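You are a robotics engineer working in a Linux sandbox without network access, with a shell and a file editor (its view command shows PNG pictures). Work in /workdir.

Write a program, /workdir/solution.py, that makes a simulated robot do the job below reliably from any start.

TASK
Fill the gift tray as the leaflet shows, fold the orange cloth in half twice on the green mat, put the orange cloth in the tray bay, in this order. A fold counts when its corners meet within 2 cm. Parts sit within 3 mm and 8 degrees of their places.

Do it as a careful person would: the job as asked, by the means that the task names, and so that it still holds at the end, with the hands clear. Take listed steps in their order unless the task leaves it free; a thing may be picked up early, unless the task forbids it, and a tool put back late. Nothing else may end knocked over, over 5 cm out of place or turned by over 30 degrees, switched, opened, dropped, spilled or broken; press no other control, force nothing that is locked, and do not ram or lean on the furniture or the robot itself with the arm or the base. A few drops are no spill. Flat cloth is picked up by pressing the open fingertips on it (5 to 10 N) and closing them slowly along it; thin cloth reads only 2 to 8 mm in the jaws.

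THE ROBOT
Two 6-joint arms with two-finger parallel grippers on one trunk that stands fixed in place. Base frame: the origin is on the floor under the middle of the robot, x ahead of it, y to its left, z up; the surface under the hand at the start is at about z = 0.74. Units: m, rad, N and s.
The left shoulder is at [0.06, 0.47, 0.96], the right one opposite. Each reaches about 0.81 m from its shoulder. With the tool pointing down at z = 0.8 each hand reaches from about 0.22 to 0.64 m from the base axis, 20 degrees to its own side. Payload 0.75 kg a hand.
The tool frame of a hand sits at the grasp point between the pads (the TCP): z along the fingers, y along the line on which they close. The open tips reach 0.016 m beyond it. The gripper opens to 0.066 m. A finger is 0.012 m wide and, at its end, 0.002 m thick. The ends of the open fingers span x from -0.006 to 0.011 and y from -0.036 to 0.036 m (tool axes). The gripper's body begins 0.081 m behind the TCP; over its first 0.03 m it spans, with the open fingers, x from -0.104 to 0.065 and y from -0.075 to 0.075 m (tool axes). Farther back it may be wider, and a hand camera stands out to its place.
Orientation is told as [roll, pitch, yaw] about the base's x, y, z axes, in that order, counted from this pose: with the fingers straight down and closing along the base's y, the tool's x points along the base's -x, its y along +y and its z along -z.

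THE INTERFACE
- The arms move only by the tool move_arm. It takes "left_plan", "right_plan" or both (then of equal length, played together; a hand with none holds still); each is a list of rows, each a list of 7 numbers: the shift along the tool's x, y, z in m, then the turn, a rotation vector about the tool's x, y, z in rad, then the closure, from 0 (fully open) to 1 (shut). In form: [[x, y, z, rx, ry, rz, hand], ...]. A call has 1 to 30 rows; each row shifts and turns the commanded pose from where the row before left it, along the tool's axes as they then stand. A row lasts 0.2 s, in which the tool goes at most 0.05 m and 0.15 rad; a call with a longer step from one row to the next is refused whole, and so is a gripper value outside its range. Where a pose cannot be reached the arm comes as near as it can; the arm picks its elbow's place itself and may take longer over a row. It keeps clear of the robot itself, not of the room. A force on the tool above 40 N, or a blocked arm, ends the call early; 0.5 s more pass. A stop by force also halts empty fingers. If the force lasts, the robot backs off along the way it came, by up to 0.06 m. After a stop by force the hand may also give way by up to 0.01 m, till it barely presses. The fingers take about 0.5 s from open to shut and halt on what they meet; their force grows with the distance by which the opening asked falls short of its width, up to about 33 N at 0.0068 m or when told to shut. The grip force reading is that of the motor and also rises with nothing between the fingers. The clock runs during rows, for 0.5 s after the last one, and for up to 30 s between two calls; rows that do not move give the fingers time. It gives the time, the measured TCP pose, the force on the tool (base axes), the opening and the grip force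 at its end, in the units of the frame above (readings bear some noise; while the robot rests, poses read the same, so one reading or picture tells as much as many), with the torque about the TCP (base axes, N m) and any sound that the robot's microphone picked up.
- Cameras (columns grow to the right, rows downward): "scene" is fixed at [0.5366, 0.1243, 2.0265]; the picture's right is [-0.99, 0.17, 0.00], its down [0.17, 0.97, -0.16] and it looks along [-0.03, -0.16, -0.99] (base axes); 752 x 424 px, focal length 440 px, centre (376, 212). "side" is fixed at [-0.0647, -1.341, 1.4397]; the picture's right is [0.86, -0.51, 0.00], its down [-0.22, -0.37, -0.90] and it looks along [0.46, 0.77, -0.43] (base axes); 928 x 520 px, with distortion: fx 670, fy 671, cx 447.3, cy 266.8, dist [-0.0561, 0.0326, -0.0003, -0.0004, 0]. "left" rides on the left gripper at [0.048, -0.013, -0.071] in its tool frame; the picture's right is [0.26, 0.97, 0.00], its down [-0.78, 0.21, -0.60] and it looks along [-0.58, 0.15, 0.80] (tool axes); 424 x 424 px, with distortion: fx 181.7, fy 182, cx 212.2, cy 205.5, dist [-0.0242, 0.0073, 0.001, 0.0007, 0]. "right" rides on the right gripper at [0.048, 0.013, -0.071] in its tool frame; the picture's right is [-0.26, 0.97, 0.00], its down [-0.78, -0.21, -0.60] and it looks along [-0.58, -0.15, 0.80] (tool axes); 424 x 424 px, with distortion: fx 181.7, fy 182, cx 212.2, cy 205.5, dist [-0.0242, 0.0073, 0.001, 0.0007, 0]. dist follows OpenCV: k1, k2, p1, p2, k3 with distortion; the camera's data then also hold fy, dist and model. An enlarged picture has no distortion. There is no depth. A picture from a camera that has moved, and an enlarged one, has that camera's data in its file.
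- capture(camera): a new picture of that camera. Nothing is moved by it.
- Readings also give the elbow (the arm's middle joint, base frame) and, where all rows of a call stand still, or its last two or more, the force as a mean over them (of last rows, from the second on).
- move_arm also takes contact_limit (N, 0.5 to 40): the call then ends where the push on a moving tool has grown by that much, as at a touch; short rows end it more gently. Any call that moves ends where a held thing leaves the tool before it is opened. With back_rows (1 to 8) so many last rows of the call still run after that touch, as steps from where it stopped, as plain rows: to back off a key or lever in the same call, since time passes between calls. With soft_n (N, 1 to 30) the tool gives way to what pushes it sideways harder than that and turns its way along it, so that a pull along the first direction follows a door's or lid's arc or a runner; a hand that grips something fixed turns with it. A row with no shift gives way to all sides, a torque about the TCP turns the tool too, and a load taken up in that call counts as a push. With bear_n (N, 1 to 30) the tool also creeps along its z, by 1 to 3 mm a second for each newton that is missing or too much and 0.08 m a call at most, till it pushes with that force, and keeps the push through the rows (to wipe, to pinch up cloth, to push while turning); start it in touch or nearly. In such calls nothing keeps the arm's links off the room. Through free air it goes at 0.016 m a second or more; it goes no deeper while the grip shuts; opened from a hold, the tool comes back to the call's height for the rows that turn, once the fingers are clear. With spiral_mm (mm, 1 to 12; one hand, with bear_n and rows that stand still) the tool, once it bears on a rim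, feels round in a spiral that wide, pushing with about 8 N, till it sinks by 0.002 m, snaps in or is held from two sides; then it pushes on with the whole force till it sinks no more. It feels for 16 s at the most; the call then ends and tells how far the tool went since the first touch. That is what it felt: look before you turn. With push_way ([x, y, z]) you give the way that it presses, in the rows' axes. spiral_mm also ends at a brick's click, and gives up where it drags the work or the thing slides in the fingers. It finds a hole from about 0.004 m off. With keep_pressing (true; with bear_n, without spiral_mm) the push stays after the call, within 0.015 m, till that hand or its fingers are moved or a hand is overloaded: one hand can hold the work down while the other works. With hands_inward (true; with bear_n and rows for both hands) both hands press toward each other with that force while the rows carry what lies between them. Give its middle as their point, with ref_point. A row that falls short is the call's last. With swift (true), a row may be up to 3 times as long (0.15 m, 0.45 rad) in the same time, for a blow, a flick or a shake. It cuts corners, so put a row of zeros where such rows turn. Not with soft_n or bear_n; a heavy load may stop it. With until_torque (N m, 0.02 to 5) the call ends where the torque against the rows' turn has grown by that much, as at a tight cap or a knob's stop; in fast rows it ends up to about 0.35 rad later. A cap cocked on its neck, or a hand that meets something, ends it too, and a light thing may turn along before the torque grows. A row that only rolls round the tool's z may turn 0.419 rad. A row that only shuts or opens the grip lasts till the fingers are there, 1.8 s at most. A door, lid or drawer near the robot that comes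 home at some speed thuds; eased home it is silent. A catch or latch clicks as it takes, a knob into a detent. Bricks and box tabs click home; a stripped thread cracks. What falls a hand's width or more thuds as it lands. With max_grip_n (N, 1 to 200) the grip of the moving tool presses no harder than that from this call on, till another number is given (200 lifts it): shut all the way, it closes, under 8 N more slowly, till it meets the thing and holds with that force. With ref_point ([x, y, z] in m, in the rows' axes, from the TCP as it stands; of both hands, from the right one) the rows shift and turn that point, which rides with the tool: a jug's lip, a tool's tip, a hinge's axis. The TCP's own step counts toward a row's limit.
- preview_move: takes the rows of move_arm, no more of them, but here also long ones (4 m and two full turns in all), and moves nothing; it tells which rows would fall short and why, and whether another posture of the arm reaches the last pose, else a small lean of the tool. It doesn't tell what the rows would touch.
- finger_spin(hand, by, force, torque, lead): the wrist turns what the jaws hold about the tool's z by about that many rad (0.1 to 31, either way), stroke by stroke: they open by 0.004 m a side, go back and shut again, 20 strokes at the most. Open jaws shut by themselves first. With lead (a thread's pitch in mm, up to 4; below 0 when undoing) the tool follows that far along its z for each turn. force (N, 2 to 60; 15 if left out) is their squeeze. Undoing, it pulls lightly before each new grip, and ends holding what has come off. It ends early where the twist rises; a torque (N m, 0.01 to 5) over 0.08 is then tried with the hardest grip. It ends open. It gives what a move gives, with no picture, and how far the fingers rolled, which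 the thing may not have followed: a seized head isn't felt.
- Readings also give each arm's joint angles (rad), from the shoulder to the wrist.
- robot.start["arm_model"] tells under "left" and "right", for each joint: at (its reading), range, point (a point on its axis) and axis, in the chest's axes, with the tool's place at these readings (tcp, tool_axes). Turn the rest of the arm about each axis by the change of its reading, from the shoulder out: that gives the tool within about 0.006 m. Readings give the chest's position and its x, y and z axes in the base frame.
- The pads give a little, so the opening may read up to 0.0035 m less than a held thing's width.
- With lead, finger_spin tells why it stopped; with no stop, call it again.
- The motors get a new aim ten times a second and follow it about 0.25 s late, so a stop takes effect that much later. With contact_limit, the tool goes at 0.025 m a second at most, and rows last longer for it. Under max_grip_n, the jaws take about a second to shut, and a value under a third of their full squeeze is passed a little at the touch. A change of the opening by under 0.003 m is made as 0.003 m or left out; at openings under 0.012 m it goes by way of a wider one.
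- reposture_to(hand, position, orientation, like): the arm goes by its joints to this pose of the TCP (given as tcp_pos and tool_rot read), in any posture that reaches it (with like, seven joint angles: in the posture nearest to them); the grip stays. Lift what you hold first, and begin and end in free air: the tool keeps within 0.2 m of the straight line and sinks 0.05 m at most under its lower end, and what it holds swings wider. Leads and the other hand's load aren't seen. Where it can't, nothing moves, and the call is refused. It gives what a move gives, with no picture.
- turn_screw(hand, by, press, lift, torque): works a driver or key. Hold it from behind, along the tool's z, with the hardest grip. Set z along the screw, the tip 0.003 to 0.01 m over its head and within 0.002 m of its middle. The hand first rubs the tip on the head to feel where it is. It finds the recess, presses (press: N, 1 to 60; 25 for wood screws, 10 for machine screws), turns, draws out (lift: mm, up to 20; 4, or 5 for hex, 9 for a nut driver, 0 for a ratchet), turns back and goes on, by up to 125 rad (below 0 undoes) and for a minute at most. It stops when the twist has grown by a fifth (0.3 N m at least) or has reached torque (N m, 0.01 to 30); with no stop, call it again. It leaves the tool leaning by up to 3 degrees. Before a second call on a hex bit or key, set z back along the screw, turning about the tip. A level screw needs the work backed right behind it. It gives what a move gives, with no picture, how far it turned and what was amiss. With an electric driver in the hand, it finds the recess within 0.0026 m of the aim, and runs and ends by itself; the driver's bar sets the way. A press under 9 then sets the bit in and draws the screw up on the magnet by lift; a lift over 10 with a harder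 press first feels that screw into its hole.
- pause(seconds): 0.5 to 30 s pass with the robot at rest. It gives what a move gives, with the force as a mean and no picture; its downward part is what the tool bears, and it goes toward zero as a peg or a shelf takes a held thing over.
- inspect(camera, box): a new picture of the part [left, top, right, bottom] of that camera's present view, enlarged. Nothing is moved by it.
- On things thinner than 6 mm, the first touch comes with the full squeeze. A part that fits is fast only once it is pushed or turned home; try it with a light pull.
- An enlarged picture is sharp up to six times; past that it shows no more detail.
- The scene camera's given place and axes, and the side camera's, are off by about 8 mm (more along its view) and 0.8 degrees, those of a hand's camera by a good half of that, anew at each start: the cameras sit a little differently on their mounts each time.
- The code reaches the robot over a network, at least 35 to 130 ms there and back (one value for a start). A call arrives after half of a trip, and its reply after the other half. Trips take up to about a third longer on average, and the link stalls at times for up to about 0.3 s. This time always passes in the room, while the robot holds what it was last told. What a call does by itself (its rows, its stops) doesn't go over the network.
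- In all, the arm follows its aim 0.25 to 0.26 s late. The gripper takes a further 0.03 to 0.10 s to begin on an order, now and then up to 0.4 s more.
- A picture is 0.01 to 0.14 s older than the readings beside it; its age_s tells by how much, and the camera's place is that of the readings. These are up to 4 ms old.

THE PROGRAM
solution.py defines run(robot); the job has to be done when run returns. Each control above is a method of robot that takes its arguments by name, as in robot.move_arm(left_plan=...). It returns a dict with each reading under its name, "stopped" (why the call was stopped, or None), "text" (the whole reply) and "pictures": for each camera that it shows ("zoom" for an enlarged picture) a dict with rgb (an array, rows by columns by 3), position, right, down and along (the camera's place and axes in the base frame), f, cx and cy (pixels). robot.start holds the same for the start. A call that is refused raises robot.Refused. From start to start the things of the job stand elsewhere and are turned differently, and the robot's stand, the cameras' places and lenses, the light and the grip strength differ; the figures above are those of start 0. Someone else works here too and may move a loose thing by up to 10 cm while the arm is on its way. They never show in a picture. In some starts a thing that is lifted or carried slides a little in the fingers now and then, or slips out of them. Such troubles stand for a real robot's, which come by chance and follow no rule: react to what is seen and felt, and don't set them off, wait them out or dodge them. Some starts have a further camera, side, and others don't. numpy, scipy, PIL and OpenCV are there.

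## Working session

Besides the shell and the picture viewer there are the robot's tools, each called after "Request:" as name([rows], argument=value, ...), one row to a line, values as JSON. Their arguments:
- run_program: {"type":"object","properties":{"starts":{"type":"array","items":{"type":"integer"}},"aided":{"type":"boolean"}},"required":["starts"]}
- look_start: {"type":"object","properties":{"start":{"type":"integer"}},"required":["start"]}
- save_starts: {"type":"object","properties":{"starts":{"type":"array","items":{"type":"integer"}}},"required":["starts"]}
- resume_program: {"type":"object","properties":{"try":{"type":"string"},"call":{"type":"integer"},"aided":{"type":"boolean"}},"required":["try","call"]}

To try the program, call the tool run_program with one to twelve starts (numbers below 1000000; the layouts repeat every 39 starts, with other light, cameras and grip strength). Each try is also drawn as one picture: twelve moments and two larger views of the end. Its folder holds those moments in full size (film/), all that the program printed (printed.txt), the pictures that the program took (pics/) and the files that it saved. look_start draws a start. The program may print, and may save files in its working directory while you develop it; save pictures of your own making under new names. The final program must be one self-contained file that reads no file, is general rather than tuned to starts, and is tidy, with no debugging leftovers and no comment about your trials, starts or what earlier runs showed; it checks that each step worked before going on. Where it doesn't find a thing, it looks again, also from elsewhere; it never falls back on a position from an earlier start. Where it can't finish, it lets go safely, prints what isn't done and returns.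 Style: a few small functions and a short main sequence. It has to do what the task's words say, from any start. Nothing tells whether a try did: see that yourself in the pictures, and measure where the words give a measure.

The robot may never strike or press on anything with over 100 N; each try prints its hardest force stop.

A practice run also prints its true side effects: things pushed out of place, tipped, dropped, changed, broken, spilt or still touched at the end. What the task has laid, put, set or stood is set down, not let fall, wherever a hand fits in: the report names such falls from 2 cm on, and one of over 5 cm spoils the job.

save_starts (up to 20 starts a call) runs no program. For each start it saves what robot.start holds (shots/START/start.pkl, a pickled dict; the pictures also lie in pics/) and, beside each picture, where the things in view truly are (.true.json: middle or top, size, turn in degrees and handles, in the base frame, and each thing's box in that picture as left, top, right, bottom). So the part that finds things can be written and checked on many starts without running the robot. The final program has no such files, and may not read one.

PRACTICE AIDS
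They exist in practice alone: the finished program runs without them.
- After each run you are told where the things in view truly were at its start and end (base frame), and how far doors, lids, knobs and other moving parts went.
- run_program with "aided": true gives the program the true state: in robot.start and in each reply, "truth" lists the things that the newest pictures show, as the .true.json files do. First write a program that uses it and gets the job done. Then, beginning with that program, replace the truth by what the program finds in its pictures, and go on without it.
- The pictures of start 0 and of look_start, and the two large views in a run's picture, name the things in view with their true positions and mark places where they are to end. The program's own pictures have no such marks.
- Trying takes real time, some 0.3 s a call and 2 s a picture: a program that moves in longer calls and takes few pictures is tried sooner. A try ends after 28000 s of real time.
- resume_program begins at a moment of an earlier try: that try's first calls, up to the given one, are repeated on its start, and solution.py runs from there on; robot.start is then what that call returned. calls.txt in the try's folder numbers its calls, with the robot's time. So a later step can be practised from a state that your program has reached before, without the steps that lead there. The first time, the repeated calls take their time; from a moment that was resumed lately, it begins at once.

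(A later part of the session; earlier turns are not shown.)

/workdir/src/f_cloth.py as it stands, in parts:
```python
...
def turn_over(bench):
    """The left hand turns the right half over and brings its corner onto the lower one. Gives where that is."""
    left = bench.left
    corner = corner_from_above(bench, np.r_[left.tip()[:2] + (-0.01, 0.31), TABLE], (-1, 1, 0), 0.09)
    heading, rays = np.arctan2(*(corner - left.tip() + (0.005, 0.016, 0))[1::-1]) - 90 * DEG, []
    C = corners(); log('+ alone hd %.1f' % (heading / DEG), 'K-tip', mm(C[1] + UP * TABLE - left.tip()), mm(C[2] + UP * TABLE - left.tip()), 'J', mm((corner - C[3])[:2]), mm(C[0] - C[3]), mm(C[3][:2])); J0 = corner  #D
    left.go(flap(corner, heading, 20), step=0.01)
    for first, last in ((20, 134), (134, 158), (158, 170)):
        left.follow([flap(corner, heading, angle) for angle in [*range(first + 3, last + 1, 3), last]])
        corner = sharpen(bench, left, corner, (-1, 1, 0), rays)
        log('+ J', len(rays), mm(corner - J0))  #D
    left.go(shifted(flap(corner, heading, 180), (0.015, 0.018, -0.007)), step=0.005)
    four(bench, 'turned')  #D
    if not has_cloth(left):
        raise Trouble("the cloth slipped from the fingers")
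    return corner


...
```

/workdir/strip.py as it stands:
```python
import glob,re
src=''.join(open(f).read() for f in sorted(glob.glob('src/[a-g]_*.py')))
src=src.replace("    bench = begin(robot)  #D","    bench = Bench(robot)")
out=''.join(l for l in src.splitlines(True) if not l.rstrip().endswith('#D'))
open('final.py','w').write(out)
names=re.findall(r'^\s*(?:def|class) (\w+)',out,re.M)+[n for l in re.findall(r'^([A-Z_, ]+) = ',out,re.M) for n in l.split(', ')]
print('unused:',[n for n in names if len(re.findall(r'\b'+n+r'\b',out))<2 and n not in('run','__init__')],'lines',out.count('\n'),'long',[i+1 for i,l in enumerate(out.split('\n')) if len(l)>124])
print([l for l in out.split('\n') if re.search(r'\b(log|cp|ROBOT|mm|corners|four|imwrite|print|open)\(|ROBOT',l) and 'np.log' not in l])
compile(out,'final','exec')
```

Request:
run_program(starts=[3005,3047,3089,3131,3173,3215,3259,3304,3347,3391], aided=false)

```text
start 3005: the program ran to its end; ended at 414 s after 251 calls; force stops 0; side effects: none; picture: runs/173_start3005/film.png
truly, at the start (base frame, m): incense stand middle [0.601, -0.203, 0.757], turned -21.0 degrees; blue powder jar middle [0.372, -0.249, 0.765], turned -67.0 degrees; brass bell middle [0.476, -0.261, 0.779], turned 106.0 degrees; green powder jar middle [0.256, -0.228, 0.765], turned 7.0 degrees; brass candlestick middle [0.311, -0.165, 0.763], turned -98.0 degrees; white candle middle [0.548, -0.214, 0.765], turned -125.0 degrees; stubby incense stick middle [0.307, -0.244, 0.758], turned 132.0 degrees; orange cloth middle [0.407, 0.073, 0.742], its own corners [[0.226, 0.225, 0.74], [0.249, -0.104, 0.74], [0.588, -0.081, 0.74], [0.565, 0.249, 0.74]], 100% lying open; green mat top [0.547, -0.13,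 0.74], turned -90.0 degrees; tray bay top [0.365, -0.435, 0.745], turned -90.0 degrees; red-lined gift tray middle [0.396, -0.435, 0.752], turned -90.0 degrees
truly, at the end (base frame, m): incense stand middle [0.512, -0.34, 0.769], turned -95.0 degrees; blue powder jar middle [0.513, -0.382, 0.777], turned -68.0 degrees; brass bell middle [0.512, -0.432, 0.791], turned 81.0 degrees; green powder jar middle [0.512, -0.482, 0.777], turned 81.0 degrees; brass candlestick middle [0.513, -0.527, 0.775], turned -99.0 degrees; white candle middle [0.514, -0.528, 0.807], turned -124.0 degrees; stubby incense stick middle [0.513, -0.34, 0.792], turned 130.0 degrees; orange cloth middle [0.372, -0.425, 0.753], its own corners [[0.323, -0.342, 0.746], [0.325, -0.337, 0.745], [0.311, -0.34, 0.749], [0.311, -0.35, 0.745]], 19% lying open; green mat top [0.547, -0.13, 0.74], turned -90.0 degrees; tray bay top [0.365, -0.435, 0.745], turned -90.0 degrees; gold parcel middle [0.337, -0.825, 0.757], turned -85.0 degrees; floor fan vanes middle [0.447, 0.734, 0.99], turned to 0.0 degrees (shut 0.0, open 180.0); red-lined gift tray middle [0.396, -0.435, 0.752], turned -90.0 degrees; wick packet middle [0.447, -0.825, 0.755], turned -93.0 degrees; teal box lid flap middle [0.412, -0.933, 0.741], turned to 0.0 degrees (shut 90.0, open 0.0)
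truly, parts that move: floor fan vanes turns from 0 (shut) to 180 (open) degrees: 0 at the start, 0 to 0 on the way, 0 at the end; teal box lid flap turns from 90 (shut) to 0 (open) degrees: 0 at the start, 0 to 0 on the way, 0 at the end

start 3047: the program ran to its end; ended at 406 s after 256 calls; force stops 0; side effects: none; picture: runs/173_start3047/film.png
truly, at the start (base frame, m): incense stand middle [0.571, -0.185, 0.757], turned -166.0 degrees; blue powder jar middle [0.32, -0.198, 0.765], turned -90.0 degrees; brass bell middle [0.617, -0.125, 0.779], turned -62.0 degrees; green powder jar middle [0.441, -0.178, 0.765], turned 174.0 degrees; brass candlestick middle [0.299, -0.141, 0.763], turned -158.0 degrees; white candle middle [0.416, -0.128, 0.765], turned -14.0 degrees; stubby incense stick middle [0.486, -0.141, 0.758], turned 44.0 degrees; orange cloth middle [0.451, 0.092, 0.742], its own corners [[0.266, 0.24, 0.74], [0.297, -0.089, 0.74], [0.636, -0.057, 0.74], [0.604, 0.272, 0.74]], 100% lying open; green mat top [0.547, -0.08, 0.74], turned -90.0 degrees; tray bay top [0.365, -0.385, 0.745], turned -90.0 degrees; red-lined gift tray middle [0.396, -0.385, 0.752], turned -90.0 degrees; leaflet middle [0.772, -0.26, 0.873], turned -94.0 degrees
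truly, at the end (base frame, m): incense stand middle [0.513, -0.291, 0.769], turned -149.0 degrees; blue powder jar middle [0.513, -0.333, 0.777], turned -90.0 degrees; brass bell middle [0.513, -0.382, 0.791], turned 178.0 degrees; green powder jar middle [0.513, -0.431, 0.777], turned 172.0 degrees; brass candlestick middle [0.512, -0.476, 0.775], turned -158.0 degrees; white candle middle [0.511, -0.476, 0.807], turned -12.0 degrees; stubby incense stick middle [0.514, -0.291, 0.792], turned 45.0 degrees; orange cloth middle [0.378, -0.379, 0.749], its own corners [[0.313, -0.296, 0.746], [0.316, -0.291, 0.745], [0.303, -0.301, 0.747], [0.315, -0.299, 0.745]], 22% lying open; green mat top [0.547, -0.08, 0.74], turned -90.0 degrees; tray bay top [0.365, -0.385, 0.745], turned -90.0 degrees; gold parcel middle [0.337, -0.775, 0.757], turned -85.0 degrees; wick packet middle [0.447, -0.775, 0.755], turned -93.0 degrees; floor fan vanes middle [0.447, 0.785, 0.99], turned to 0.0 degrees (shut 0.0, open 180.0); red-lined gift tray middle [0.396, -0.385, 0.752], turned -90.0 degrees; teal box lid flap middle [0.412, -0.883, 0.741], turned to 0.0 degrees (shut 90.0, open 0.0)
truly, parts that move: floor fan vanes turns from 0 (shut) to 180 (open) degrees: 0 at the start, 0 to 0 on the way, 0 at the end; teal box lid flap turns from 90 (shut) to 0 (open) degrees: 0 at the start, 0 to 0 on the way, 0 at the end

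start 3089: the program ran to its end; ended at 413 s after 259 calls; force stops 0; side effects: none; picture: runs/173_start3089/film.png
truly, at the start (base frame, m): incense stand middle [0.596, -0.095, 0.757], turned 161.0 degrees; blue powder jar middle [0.394, -0.145, 0.765], turned -51.0 degrees; brass bell middle [0.511, -0.171, 0.779], turned -92.0 degrees; green powder jar middle [0.437, -0.217, 0.765], turned 135.0 degrees; brass candlestick middle [0.368, -0.21, 0.763], turned 116.0 degrees; white candle middle [0.586, -0.235, 0.765], turned 67.0 degrees; stubby incense stick middle [0.305, -0.158, 0.758], turned 50.0 degrees; orange cloth middle [0.426, 0.134, 0.742], its own corners [[0.266, 0.308, 0.74], [0.246, -0.021, 0.74], [0.586, -0.042, 0.74], [0.605, 0.288, 0.74]], 100% lying open; green mat top [0.547, -0.08, 0.74], turned -90.0 degrees; tray bay top [0.365, -0.385, 0.745], turned -90.0 degrees; red-lined gift tray middle [0.396, -0.385, 0.752], turned -90.0 degrees; leaflet middle [0.772, -0.271, 0.873], turned -84.0 degrees
truly, at the end (base frame, m): incense stand middle [0.513, -0.291, 0.769], turned 28.0 degrees; blue powder jar middle [0.511, -0.331, 0.777], turned -52.0 degrees; brass bell middle [0.512, -0.382, 0.791], turned -92.0 degrees; green powder jar middle [0.512, -0.432, 0.777], turned 135.0 degrees; brass candlestick middle [0.512, -0.478, 0.775], turned 116.0 degrees; white candle middle [0.512, -0.477, 0.807], turned 80.0 degrees; stubby incense stick middle [0.514, -0.291, 0.792], turned 55.0 degrees; orange cloth middle [0.373, -0.383, 0.749], its own corners [[0.31, -0.294, 0.746], [0.307, -0.289, 0.748], [0.304, -0.288, 0.75], [0.319, -0.307, 0.745]], 24% lying open; green mat top [0.547, -0.08, 0.74], turned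 -90.0 degrees; tray bay top [0.365, -0.385, 0.745], turned -90.0 degrees; gold parcel middle [0.337, -0.775, 0.757], turned -85.0 degrees; wick packet middle [0.447, -0.775, 0.755], turned -93.0 degrees; floor fan vanes middle [0.447, 0.785, 0.99], turned to 0.0 degrees (shut 0.0, open 180.0); red-lined gift tray middle [0.396, -0.385, 0.752], turned -90.0 degrees; teal box lid flap middle [0.412, -0.883, 0.741], turned to 0.0 degrees (shut 90.0, open 0.0)
truly, parts that move: floor fan vanes turns from 0 (shut) to 180 (open) degrees: 0 at the start, 0 to 0 on the way, 0 at the end; teal box lid flap turns from 90 (shut) to 0 (open) degrees: 0 at the start, 0 to 0 on the way, 0 at the end

start 3131: the program ran to its end; ended at 398 s after 250 calls; force stops 0; side effects: none; picture: runs/173_start3131/film.png
truly, at the start (base frame, m): incense stand middle [0.62, -0.087, 0.757], turned -108.0 degrees; blue powder jar middle [0.3, -0.131, 0.765], turned 100.0 degrees; brass bell middle [0.538, -0.169, 0.779], turned 63.0 degrees; green powder jar middle [0.324, -0.194, 0.765], turned 10.0 degrees; brass candlestick middle [0.454, -0.22, 0.763], turned 96.0 degrees; white candle middle [0.49, -0.103, 0.765], turned -101.0 degrees; stubby incense stick middle [0.591, -0.135, 0.758], turned -67.0 degrees; orange cloth middle [0.433, 0.137, 0.742], its own corners [[0.223, 0.247, 0.74], [0.316, -0.07, 0.74], [0.643, 0.025, 0.74], [0.55, 0.343, 0.74]], 100% lying open; green mat top [0.547, -0.08, 0.74], turned -90.0 degrees; tray bay top [0.365, -0.385, 0.745], turned -90.0 degrees; red-lined gift tray middle [0.396, -0.385, 0.752], turned -90.0 degrees; leaflet middle [0.77, -0.23, 0.873], turned -87.0 degrees
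truly, at the end (base frame, m): incense stand middle [0.516, -0.291, 0.769], turned 107.0 degrees; blue powder jar middle [0.516, -0.332, 0.777], turned 100.0 degrees; brass bell middle [0.517, -0.383, 0.791], turned 62.0 degrees; green powder jar middle [0.516, -0.432, 0.777], turned 11.0 degrees; brass candlestick middle [0.518, -0.478, 0.775], turned 97.0 degrees; white candle middle [0.518, -0.477, 0.807], turned -101.0 degrees; stubby incense stick middle [0.517, -0.291, 0.792], turned -172.0 degrees; orange cloth middle [0.382, -0.379, 0.75], its own corners [[0.325, -0.29, 0.746], [0.319, -0.298, 0.746], [0.309, -0.297, 0.745], [0.319, -0.293, 0.745]], 22% lying open; green mat top [0.547, -0.08, 0.74], turned -90.0 degrees; tray bay top [0.37, -0.386, 0.745], turned -90.0 degrees; gold parcel middle [0.337, -0.775, 0.757], turned -85.0 degrees; wick packet middle [0.447, -0.775, 0.755], turned -93.0 degrees; red-lined gift tray middle [0.401, -0.386, 0.752], turned -90.0 degrees; floor fan vanes middle [0.447, 0.784, 0.99], turned to 0.0 degrees (shut 0.0, open 180.0); teal box lid flap middle [0.412, -0.883, 0.741], turned to 0.0 degrees (shut 90.0, open 0.0); teal box left lid wing middle [0.275, -0.996, 0.741], turned to 0.0 degrees (shut 90.0, open 0.0)
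truly, parts that move: floor fan vanes turns from 0 (shut) to 180 (open) degrees: 0 at the start, 0 to 0 on the way, 0 at the end; teal box lid flap turns from 90 (shut) to 0 (open) degrees: 0 at the start, 0 to 0 on the way, 0 at the end; teal box left lid wing turns from 90 (shut) to 0 (open) degrees: 0 at the start, 0 to 0 on the way, 0 at the end

start 3173: the program ran to its end; ended at 421 s after 266 calls; force stops 0; side effects: none; picture: runs/173_start3173/film.png
truly, at the start (base frame, m): incense stand middle [0.557, -0.151, 0.757], turned -87.0 degrees; blue powder jar middle [0.608, -0.222, 0.765], turned -95.0 degrees; brass bell middle [0.494, -0.182, 0.779], turned 132.0 degrees; green powder jar middle [0.618, -0.113, 0.765], turned 53.0 degrees; brass candlestick middle [0.364, -0.153, 0.763], turned 109.0 degrees; white candle middle [0.414, -0.104, 0.765], turned -138.0 degrees; stubby incense stick middle [0.431, -0.199, 0.758], turned 160.0 degrees; orange cloth middle [0.413, 0.159, 0.742], its own corners [[0.227, 0.305, 0.74], [0.261, -0.023, 0.74], [0.599, 0.011, 0.74], [0.565, 0.34, 0.74]], 100% lying open; green mat top [0.547, -0.08, 0.74], turned -90.0 degrees; tray bay top [0.365, -0.385, 0.745], turned -90.0 degrees; red-lined gift tray middle [0.396, -0.385, 0.752], turned -90.0 degrees; leaflet middle [0.799, -0.246, 0.873], turned -90.0 degrees
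truly, at the end (base frame, m): incense stand middle [0.513, -0.291, 0.769], turned -57.0 degrees; blue powder jar middle [0.513, -0.332, 0.777], turned -155.0 degrees; brass bell middle [0.512, -0.382, 0.791], turned 132.0 degrees; green powder jar middle [0.513, -0.431, 0.777], turned 113.0 degrees; brass candlestick middle [0.513, -0.478, 0.775], turned 109.0 degrees; white candle middle [0.513, -0.477, 0.807], turned -138.0 degrees; stubby incense stick middle [0.512, -0.291, 0.792], turned 160.0 degrees; orange cloth middle [0.374, -0.379, 0.75], its own corners [[0.32, -0.29, 0.746], [0.315, -0.285, 0.746], [0.3, -0.291, 0.749], [0.32, -0.299, 0.745]], 23% lying open; green mat top [0.547, -0.08, 0.74], turned -90.0 degrees; tray bay top [0.365, -0.385, 0.745], turned -90.0 degrees; gold parcel middle [0.337, -0.775, 0.757], turned -85.0 degrees; wick packet middle [0.447, -0.775, 0.755], turned -93.0 degrees; floor fan vanes middle [0.447, 0.784, 0.99], turned to 0.0 degrees (shut 0.0, open 180.0); red-lined gift tray middle [0.396, -0.385, 0.752], turned -90.0 degrees; teal box lid flap middle [0.412, -0.883, 0.741], turned to 0.0 degrees (shut 90.0, open 0.0)
truly, parts that move: floor fan vanes turns from 0 (shut) to 180 (open) degrees: 0 at the start, 0 to 0 on the way, 0 at the end; teal box lid flap turns from 90 (shut) to 0 (open) degrees: 0 at the start, 0 to 0 on the way, 0 at the end

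start 3215: the program ran to its end; ended at 389 s after 238 calls; force stops 0; side effects: none; picture: runs/173_start3215/film.png
truly, at the start (base frame, m): incense stand middle [0.486, -0.073, 0.757], turned 167.0 degrees; blue powder jar middle [0.42, -0.018, 0.765], turned -57.0 degrees; brass bell middle [0.582, -0.05, 0.779], turned 103.0 degrees; green powder jar middle [0.285, -0.017, 0.765], turned 127.0 degrees; brass candlestick middle [0.384, -0.091, 0.763], turned 160.0 degrees; white candle middle [0.578, -0.11, 0.765], turned -104.0 degrees; stubby incense stick middle [0.526, -0.023, 0.758], turned 131.0 degrees; orange cloth middle [0.441, 0.24, 0.742], its own corners [[0.259, 0.391, 0.74], [0.284, 0.062, 0.74], [0.623, 0.088, 0.74], [0.598, 0.417, 0.74]], 100% lying open; green mat top [0.547, 0.02, 0.74], turned -90.0 degrees; tray bay top [0.365, -0.285, 0.745], turned -90.0 degrees; red-lined gift tray middle [0.396, -0.285, 0.752], turned -90.0 degrees
truly, at the end (base frame, m): incense stand middle [0.513, -0.19, 0.769], turned 167.0 degrees; blue powder jar middle [0.512, -0.232, 0.777], turned -57.0 degrees; brass bell middle [0.511, -0.284, 0.791], turned -7.0 degrees; green powder jar middle [0.513, -0.331, 0.777], turned 126.0 degrees; brass candlestick middle [0.513, -0.377, 0.775], turned 159.0 degrees; white candle middle [0.513, -0.376, 0.807], turned -58.0 degrees; stubby incense stick middle [0.513, -0.191, 0.792], turned 42.0 degrees; orange cloth middle [0.375, -0.286, 0.751], its own corners [[0.308, -0.202, 0.745], [0.323, -0.195, 0.745], [0.33, -0.181, 0.752], [0.304, -0.216, 0.745]], 22% lying open; green mat top [0.547, 0.02, 0.74], turned -90.0 degrees; tray bay top [0.365, -0.285, 0.745], turned -90.0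 degrees; gold parcel middle [0.337, -0.675, 0.757], turned -85.0 degrees; wick packet middle [0.447, -0.675, 0.755], turned -93.0 degrees; teal box lid flap middle [0.412, -0.783, 0.741], turned to 0.0 degrees (shut 90.0, open 0.0); teal box left lid wing middle [0.275, -0.896, 0.741], turned to 0.0 degrees (shut 90.0, open 0.0); teal box lid middle [0.412, -0.9, 0.741], turned to 0.0 degrees (shut 90.0, open 0.0)
truly, parts that move: teal box lid flap turns from 90 (shut) to 0 (open) degrees: 0 at the start, 0 to 0 on the way, 0 at the end; teal box lid turns from 90 (shut) to 0 (open) degrees: 0 at the start, 0 to 0 on the way, 0 at the end; teal box left lid wing turns from 90 (shut) to 0 (open) degrees: 0 at the start, 0 to 0 on the way, 0 at the end

start 3259: the program ran to its end; ended at 436 s after 257 calls; force stops 0; side effects: none; picture: runs/173_start3259/film.png
truly, at the start (base frame, m): incense stand middle [0.281, -0.125, 0.757], turned -70.0 degrees; blue powder jar middle [0.389, -0.201, 0.765], turned 70.0 degrees; brass bell middle [0.513, -0.108, 0.779], turned -5.0 degrees; green powder jar middle [0.516, -0.212, 0.765], turned -89.0 degrees; brass candlestick middle [0.32, -0.209, 0.763], turned 64.0 degrees; white candle middle [0.395, -0.149, 0.765], turned 39.0 degrees; stubby incense stick middle [0.566, -0.187, 0.758], turned 164.0 degrees; orange cloth middle [0.458, 0.154, 0.742], its own corners [[0.253, 0.271, 0.74], [0.334, -0.048, 0.74], [0.664, 0.035, 0.74], [0.582, 0.355, 0.74]], 100% lying open; green mat top [0.547, -0.08, 0.74], turned -90.0 degrees; tray bay top [0.365, -0.385, 0.745], turned -90.0 degrees; red-lined gift tray middle [0.396, -0.385, 0.752], turned -90.0 degrees; leaflet middle [0.743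, -0.3, 0.873], turned -74.0 degrees
truly, at the end (base frame, m): incense stand middle [0.511, -0.292, 0.769], turned -70.0 degrees; blue powder jar middle [0.513, -0.332, 0.777], turned 70.0 degrees; brass bell middle [0.512, -0.383, 0.791], turned -6.0 degrees; green powder jar middle [0.513, -0.431, 0.777], turned -90.0 degrees; brass candlestick middle [0.513, -0.478, 0.775], turned 63.0 degrees; white candle middle [0.513, -0.477, 0.807], turned 38.0 degrees; stubby incense stick middle [0.512, -0.292, 0.792], turned 74.0 degrees; orange cloth middle [0.378, -0.379, 0.75], its own corners [[0.314, -0.286, 0.746], [0.322, -0.294, 0.746], [0.31, -0.3, 0.752], [0.321, -0.297, 0.745]], 23% lying open; green mat top [0.547, -0.08, 0.74], turned -90.0 degrees; tray bay top [0.365, -0.385, 0.745], turned -90.0 degrees; gold parcel middle [0.337, -0.775, 0.757], turned -85.0 degrees; wick packet middle [0.447, -0.775, 0.755], turned -93.0 degrees; floor fan vanes middle [0.447, 0.784, 0.99], turned to 0.0 degrees (shut 0.0, open 180.0); red-lined gift tray middle [0.396, -0.385, 0.752], turned -90.0 degrees; teal box lid flap middle [0.412, -0.883, 0.741], turned to 0.0 degrees (shut 90.0, open 0.0)
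truly, parts that move: floor fan vanes turns from 0 (shut) to 180 (open) degrees: 0 at the start, 0 to 0 on the way, 0 at the end; teal box lid flap turns from 90 (shut) to 0 (open) degrees: 0 at the start, 0 to 0 on the way, 0 at the end

start 3304: the program ran to its end; ended at 417 s after 270 calls; force stops 0; side effects: none; picture: runs/173_start3304/film.png
truly, at the start (base frame, m): incense stand middle [0.586, -0.109, 0.757], turned -94.0 degrees; blue powder jar middle [0.578, -0.228, 0.765], turned -92.0 degrees; brass bell middle [0.477, -0.203, 0.779], turned -36.0 degrees; green powder jar middle [0.351, -0.121, 0.765], turned 162.0 degrees; brass candlestick middle [0.343, -0.184, 0.763], turned -89.0 degrees; white candle middle [0.415, -0.145, 0.765], turned -140.0 degrees; stubby incense stick middle [0.276, -0.219, 0.758], turned -85.0 degrees; orange cloth middle [0.423, 0.163, 0.742], its own corners [[0.221, 0.286, 0.74], [0.293, -0.036, 0.74], [0.625, 0.038, 0.74], [0.552, 0.361, 0.74]], 100% lying open; green mat top [0.547, -0.08, 0.74], turned -90.0 degrees; tray bay top [0.365, -0.385, 0.745], turned -90.0 degrees; red-lined gift tray middle [0.396, -0.385, 0.752], turned -90.0 degrees
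truly, at the end (base frame, m): incense stand middle [0.513, -0.291, 0.769], turned 161.0 degrees; blue powder jar middle [0.513, -0.332, 0.777], turned -92.0 degrees; brass bell middle [0.511, -0.382, 0.791], turned -36.0 degrees; green powder jar middle [0.512, -0.43, 0.777], turned 163.0 degrees; brass candlestick middle [0.512, -0.477, 0.775], turned -89.0 degrees; white candle middle [0.512, -0.477, 0.807], turned -141.0 degrees; stubby incense stick middle [0.512, -0.292, 0.792], turned -80.0 degrees; orange cloth middle [0.376, -0.38, 0.75], its own corners [[0.311, -0.289, 0.746], [0.319, -0.29, 0.75], [0.312, -0.287, 0.752], [0.316, -0.298, 0.745]], 23% lying open; green mat top [0.547, -0.08, 0.74], turned -90.0 degrees; tray bay top [0.365, -0.385, 0.745], turned -90.0 degrees; gold parcel middle [0.337, -0.775, 0.757], turned -85.0 degrees; wick packet middle [0.447, -0.775, 0.755], turned -93.0 degrees; floor fan vanes middle [0.447, 0.785, 0.99], turned to 0.0 degrees (shut 0.0, open 180.0); red-lined gift tray middle [0.396, -0.385, 0.752], turned -90.0 degrees; teal box lid flap middle [0.412, -0.883, 0.741], turned to 0.0 degrees (shut 90.0, open 0.0)
truly, parts that move: floor fan vanes turns from 0 (shut) to 180 (open) degrees: 0 at the start, 0 to 0 on the way, 0 at the end; teal box lid flap turns from 90 (shut) to 0 (open) degrees: 0 at the start, 0 to 0 on the way, 0 at the end

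start 3347: the program ran to its end; ended at 393 s after 248 calls; force stops 0; side effects: none; picture: runs/173_start3347/film.png
truly, at the start (base frame, m): incense stand middle [0.457, -0.083, 0.757], turned 100.0 degrees; blue powder jar middle [0.437, -0.021, 0.765], turned 155.0 degrees; brass bell middle [0.527, -0.084, 0.779], turned -104.0 degrees; green powder jar middle [0.611, -0.1, 0.765], turned 59.0 degrees; brass candlestick middle [0.522, -0.007, 0.763], turned -124.0 degrees; white candle middle [0.385, -0.043, 0.765], turned 108.0 degrees; stubby incense stick middle [0.37, -0.087, 0.758], turned -156.0 degrees; orange cloth middle [0.452, 0.218, 0.742], its own corners [[0.258, 0.353, 0.74], [0.31, 0.028, 0.74], [0.646, 0.081, 0.74], [0.594, 0.407, 0.74]], 100% lying open; green mat top [0.547, 0.02, 0.74], turned -90.0 degrees; tray bay top [0.365, -0.285, 0.745], turned -90.0 degrees; red-lined gift tray middle [0.396, -0.285, 0.752], turned -90.0 degrees
truly, at the end (base frame, m): incense stand middle [0.514, -0.19, 0.769], turned 55.0 degrees; blue powder jar middle [0.513, -0.231, 0.777], turned 65.0 degrees; brass bell middle [0.513, -0.282, 0.791], turned 166.0 degrees; green powder jar middle [0.514, -0.33, 0.777], turned 120.0 degrees; brass candlestick middle [0.513, -0.376, 0.775], turned -51.0 degrees; white candle middle [0.514, -0.376, 0.807], turned 108.0 degrees; stubby incense stick middle [0.514, -0.19, 0.792], turned -155.0 degrees; orange cloth middle [0.384, -0.278, 0.748], its own corners [[0.328, -0.189, 0.746], [0.324, -0.187, 0.746], [0.316, -0.186, 0.748], [0.316, -0.196, 0.745]], 22% lying open; green mat top [0.547, 0.02, 0.74], turned -90.0 degrees; tray bay top [0.366, -0.285, 0.745], turned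 -90.0 degrees; gold parcel middle [0.337, -0.675, 0.757], turned -85.0 degrees; wick packet middle [0.447, -0.675, 0.755], turned -93.0 degrees; teal box lid flap middle [0.412, -0.783, 0.741], turned to 0.0 degrees (shut 90.0, open 0.0); teal box left lid wing middle [0.275, -0.896, 0.741], turned to 0.0 degrees (shut 90.0, open 0.0); teal box lid middle [0.412, -0.9, 0.741], turned to 0.0 degrees (shut 90.0, open 0.0)
truly, parts that move: teal box lid flap turns from 90 (shut) to 0 (open) degrees: 0 at the start, 0 to 0 on the way, 0 at the end; teal box left lid wing turns from 90 (shut) to 0 (open) degrees: 0 at the start, 0 to 0 on the way, 0 at the end; teal box lid turns from 90 (shut) to 0 (open) degrees: 0 at the start, 0 to 0 on the way, 0 at the end

start 3391: the program ran to its end; ended at 402 s after 259 calls; force stops 0; side effects: none; picture: runs/173_start3391/film.png
truly, at the start (base frame, m): incense stand middle [0.612, -0.227, 0.757], turned 54.0 degrees; blue powder jar middle [0.353, -0.111, 0.765], turned 151.0 degrees; brass bell middle [0.451, -0.144, 0.779], turned -66.0 degrees; green powder jar middle [0.58, -0.1, 0.765], turned 101.0 degrees; brass candlestick middle [0.271, -0.143, 0.763], turned -175.0 degrees; white candle middle [0.367, -0.216, 0.765], turned 24.0 degrees; stubby incense stick middle [0.325, -0.173, 0.758], turned -76.0 degrees; orange cloth middle [0.453, 0.147, 0.742], its own corners [[0.332, 0.35, 0.74], [0.246, 0.032, 0.74], [0.574, -0.058, 0.74], [0.66, 0.261, 0.74]], 100% lying open; green mat top [0.547, -0.08, 0.74], turned -90.0 degrees; tray bay top [0.365, -0.385, 0.745], turned -90.0 degrees; red-lined gift tray middle [0.396, -0.385, 0.752], turned -90.0 degrees; leaflet middle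 [0.777, -0.313, 0.873], turned -84.0 degrees
truly, at the end (base frame, m): incense stand middle [0.513, -0.291, 0.769], turned -21.0 degrees; blue powder jar middle [0.512, -0.331, 0.777], turned 151.0 degrees; brass bell middle [0.512, -0.382, 0.791], turned -63.0 degrees; green powder jar middle [0.513, -0.431, 0.777], turned 132.0 degrees; brass candlestick middle [0.512, -0.477, 0.775], turned -174.0 degrees; white candle middle [0.513, -0.476, 0.807], turned 24.0 degrees; stubby incense stick middle [0.513, -0.291, 0.792], turned -76.0 degrees; orange cloth middle [0.371, -0.387, 0.751], its own corners [[0.313, -0.296, 0.745], [0.317, -0.304, 0.747], [0.316, -0.297, 0.755], [0.327, -0.303, 0.745]], 21% lying open; green mat top [0.547, -0.08, 0.74], turned -90.0 degrees; tray bay top [0.365, -0.385, 0.745], turned -90.0 degrees; gold parcel middle [0.337, -0.775, 0.757], turned -85.0 degrees; wick packet middle [0.447, -0.775, 0.755], turned -93.0 degrees; floor fan vanes middle [0.447, 0.784, 0.99], turned to 0.0 degrees (shut 0.0, open 180.0); red-lined gift tray middle [0.396, -0.385, 0.752], turned -90.0 degrees; teal box lid flap middle [0.412, -0.883, 0.741], turned to 0.0 degrees (shut 90.0, open 0.0)
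truly, parts that move: floor fan vanes turns from 0 (shut) to 180 (open) degrees: 0 at the start, 0 to 0 on the way, 0 at the end; teal box lid flap turns from 90 (shut) to 0 (open) degrees: 0 at the start, 0 to 0 on the way, 0 at the end
```

```bash
cd /workdir; ls runs/173_start3215; grep -l "own corners" runs/170_*/* runs/173_*/* 2>/dev/null | head -5; cat runs/173_*/printed.txt; grep -n "WRIST_GIVE" -B2 -A3 solution.py | head -40; grep -n "def fold_cloth" -A18 solution.py; grep -n "^def pat" -A14 solution.py
```

```text
calls.txt
film
film.png
pics
printed.txt
solution.py
1173-CREASE_AT = np.array([0.47, 0.05, 0])
1174-# How far a hand that presses on the cloth tips over, lifting one of its fingers.
1175:WRIST_GIVE = {"left": 0.55 * DEG, "right": 0.0}
1176-
1177-
1178-def leaning(point, yaw=0.0, ahead=0.0, left=0.0):
--
1212-
1213-def press_and_close(goals, opening, force, rows):
1214:    goals = {arm: goal @ TIP @ pose(rotvec=(WRIST_GIVE[arm.side], 0, 0)) @ inv(TIP) for arm, goal in goals.items()}
1215-    together(raised(goals, 0.012), step=0.015)
1216-    together(raised(goals, 0.002), step=0.004)
1217-    play({arm: arm.still([arm.closure] * 3) for arm in goals}, bear_n=force)
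1405:def fold_cloth(bench):
1406-    attempt("the cloth was not where it had been seen", crease, bench)
1407-    span, awry = attempt("the cloth could not be picked up", take_by_crease, bench)
1408-    lay_down(bench, span, awry)
1409-    take_corner(bench, awry)
1410-    corner = turn_over(bench)
1411-    slide_out(bench.left)
1412-    pat(bench, corner)
1413-
1414-
1415-# ---------------------------------------------------------------- into the bay
1416-
1417-def take_by_fold(bench, levels, opening=0.045, roll=40):
1418-    """The right hand takes the folded cloth round its last fold, at the next of the given levels. Gives the way from
1419-    the fingers to the cloth's middle."""
1420-    arm, sheet = bench.right, find_cloth(bench)
1421-    points = sheet.points(bench.belief)
1422-    if np.linalg.norm(points[:4] - points[4:], axis=1)[1::2].max() > CLOTH / 2 + 0.04:
1423-        raise Trouble("the cloth does not lie folded twice")
1385:def pat(bench, corner):
1386-    """The left hand presses the folded cloth's corners down with its fingertips and goes away."""
1387-    def at(height):
1388-        return {bench.left: leaning(corner + (0.012, -0.018, height))}
1389-
1390-    together({bench.left: headed(corner + UP * 0.08, 0, -60, 10)}, step=0.04)
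1391-    together(at(0.06), closure=1 - 0.02 / JAWS, step=0.04)
1392-    together(at(0.025), at(0), step=0.008)
1393-    together(at(0.03), step=0.008)
1394-    bench.park(bench.left)
1395-
1396-
1397-def attempt(what, step, *arguments):
1398-    """Repeats a step till it tells that it worked, and gives what it told."""
1399-    for _ in range(4):
```

View /workdir/runs/173_start3215/film.png

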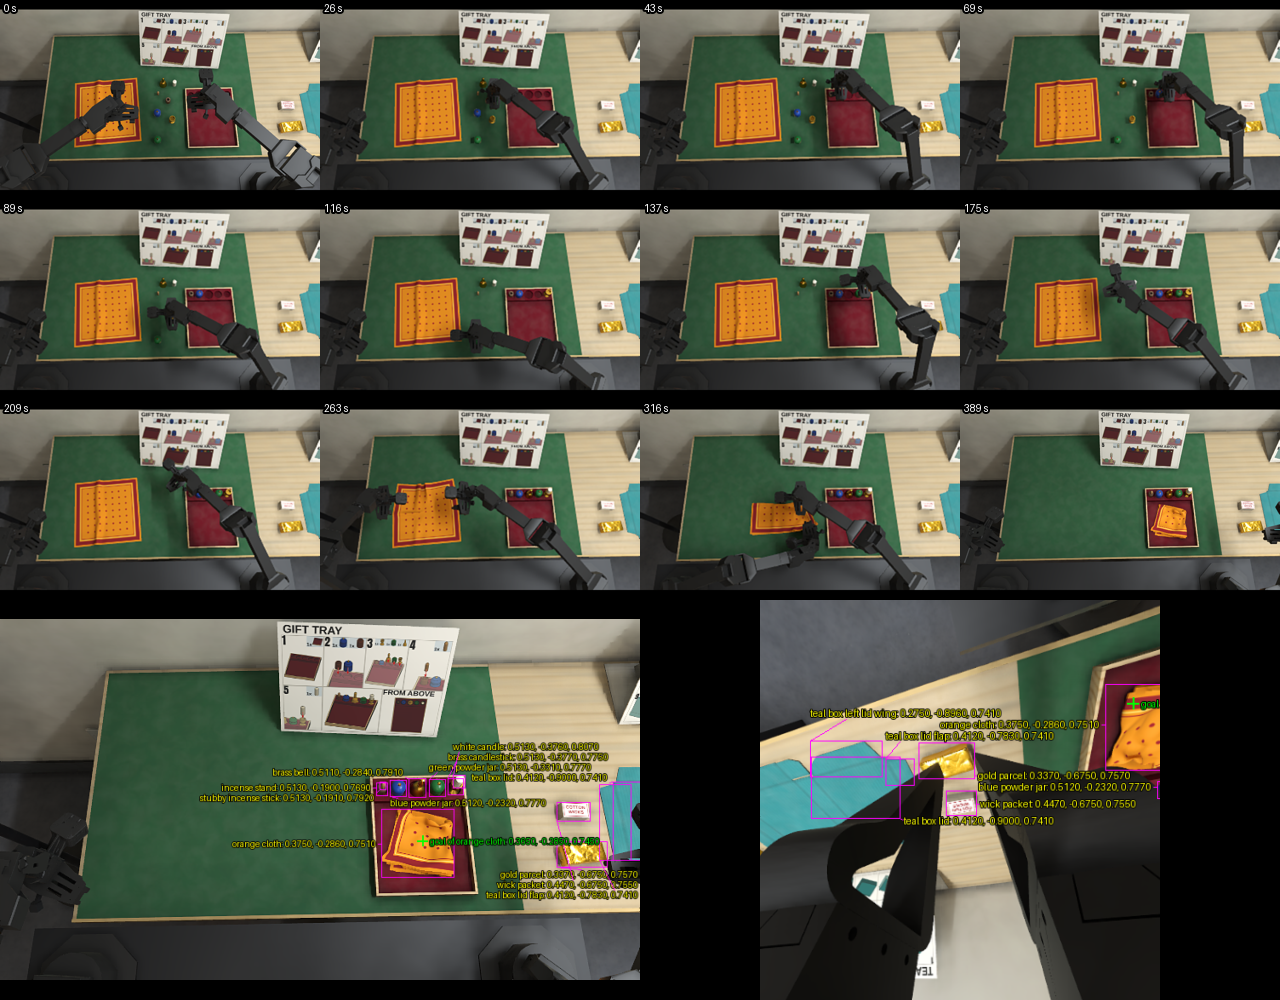

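```bash
cd /workdir; sed -i 's/(0.015, 0.018, -0.007)/(0.0175, 0.016, -0.007)/' src/f_cloth.py; python3 strip.py >/dev/null; cp final.py solution.py; cp final.py old/final_174.py; python3 -m py_compile solution.py && diff old/final_173.py solution.py
```

```text
1369c1369
<     left.go(shifted(flap(corner, heading, 180), (0.015, 0.018, -0.007)), step=0.005)
---
>     left.go(shifted(flap(corner, heading, 180), (0.0175, 0.016, -0.007)), step=0.005)
```

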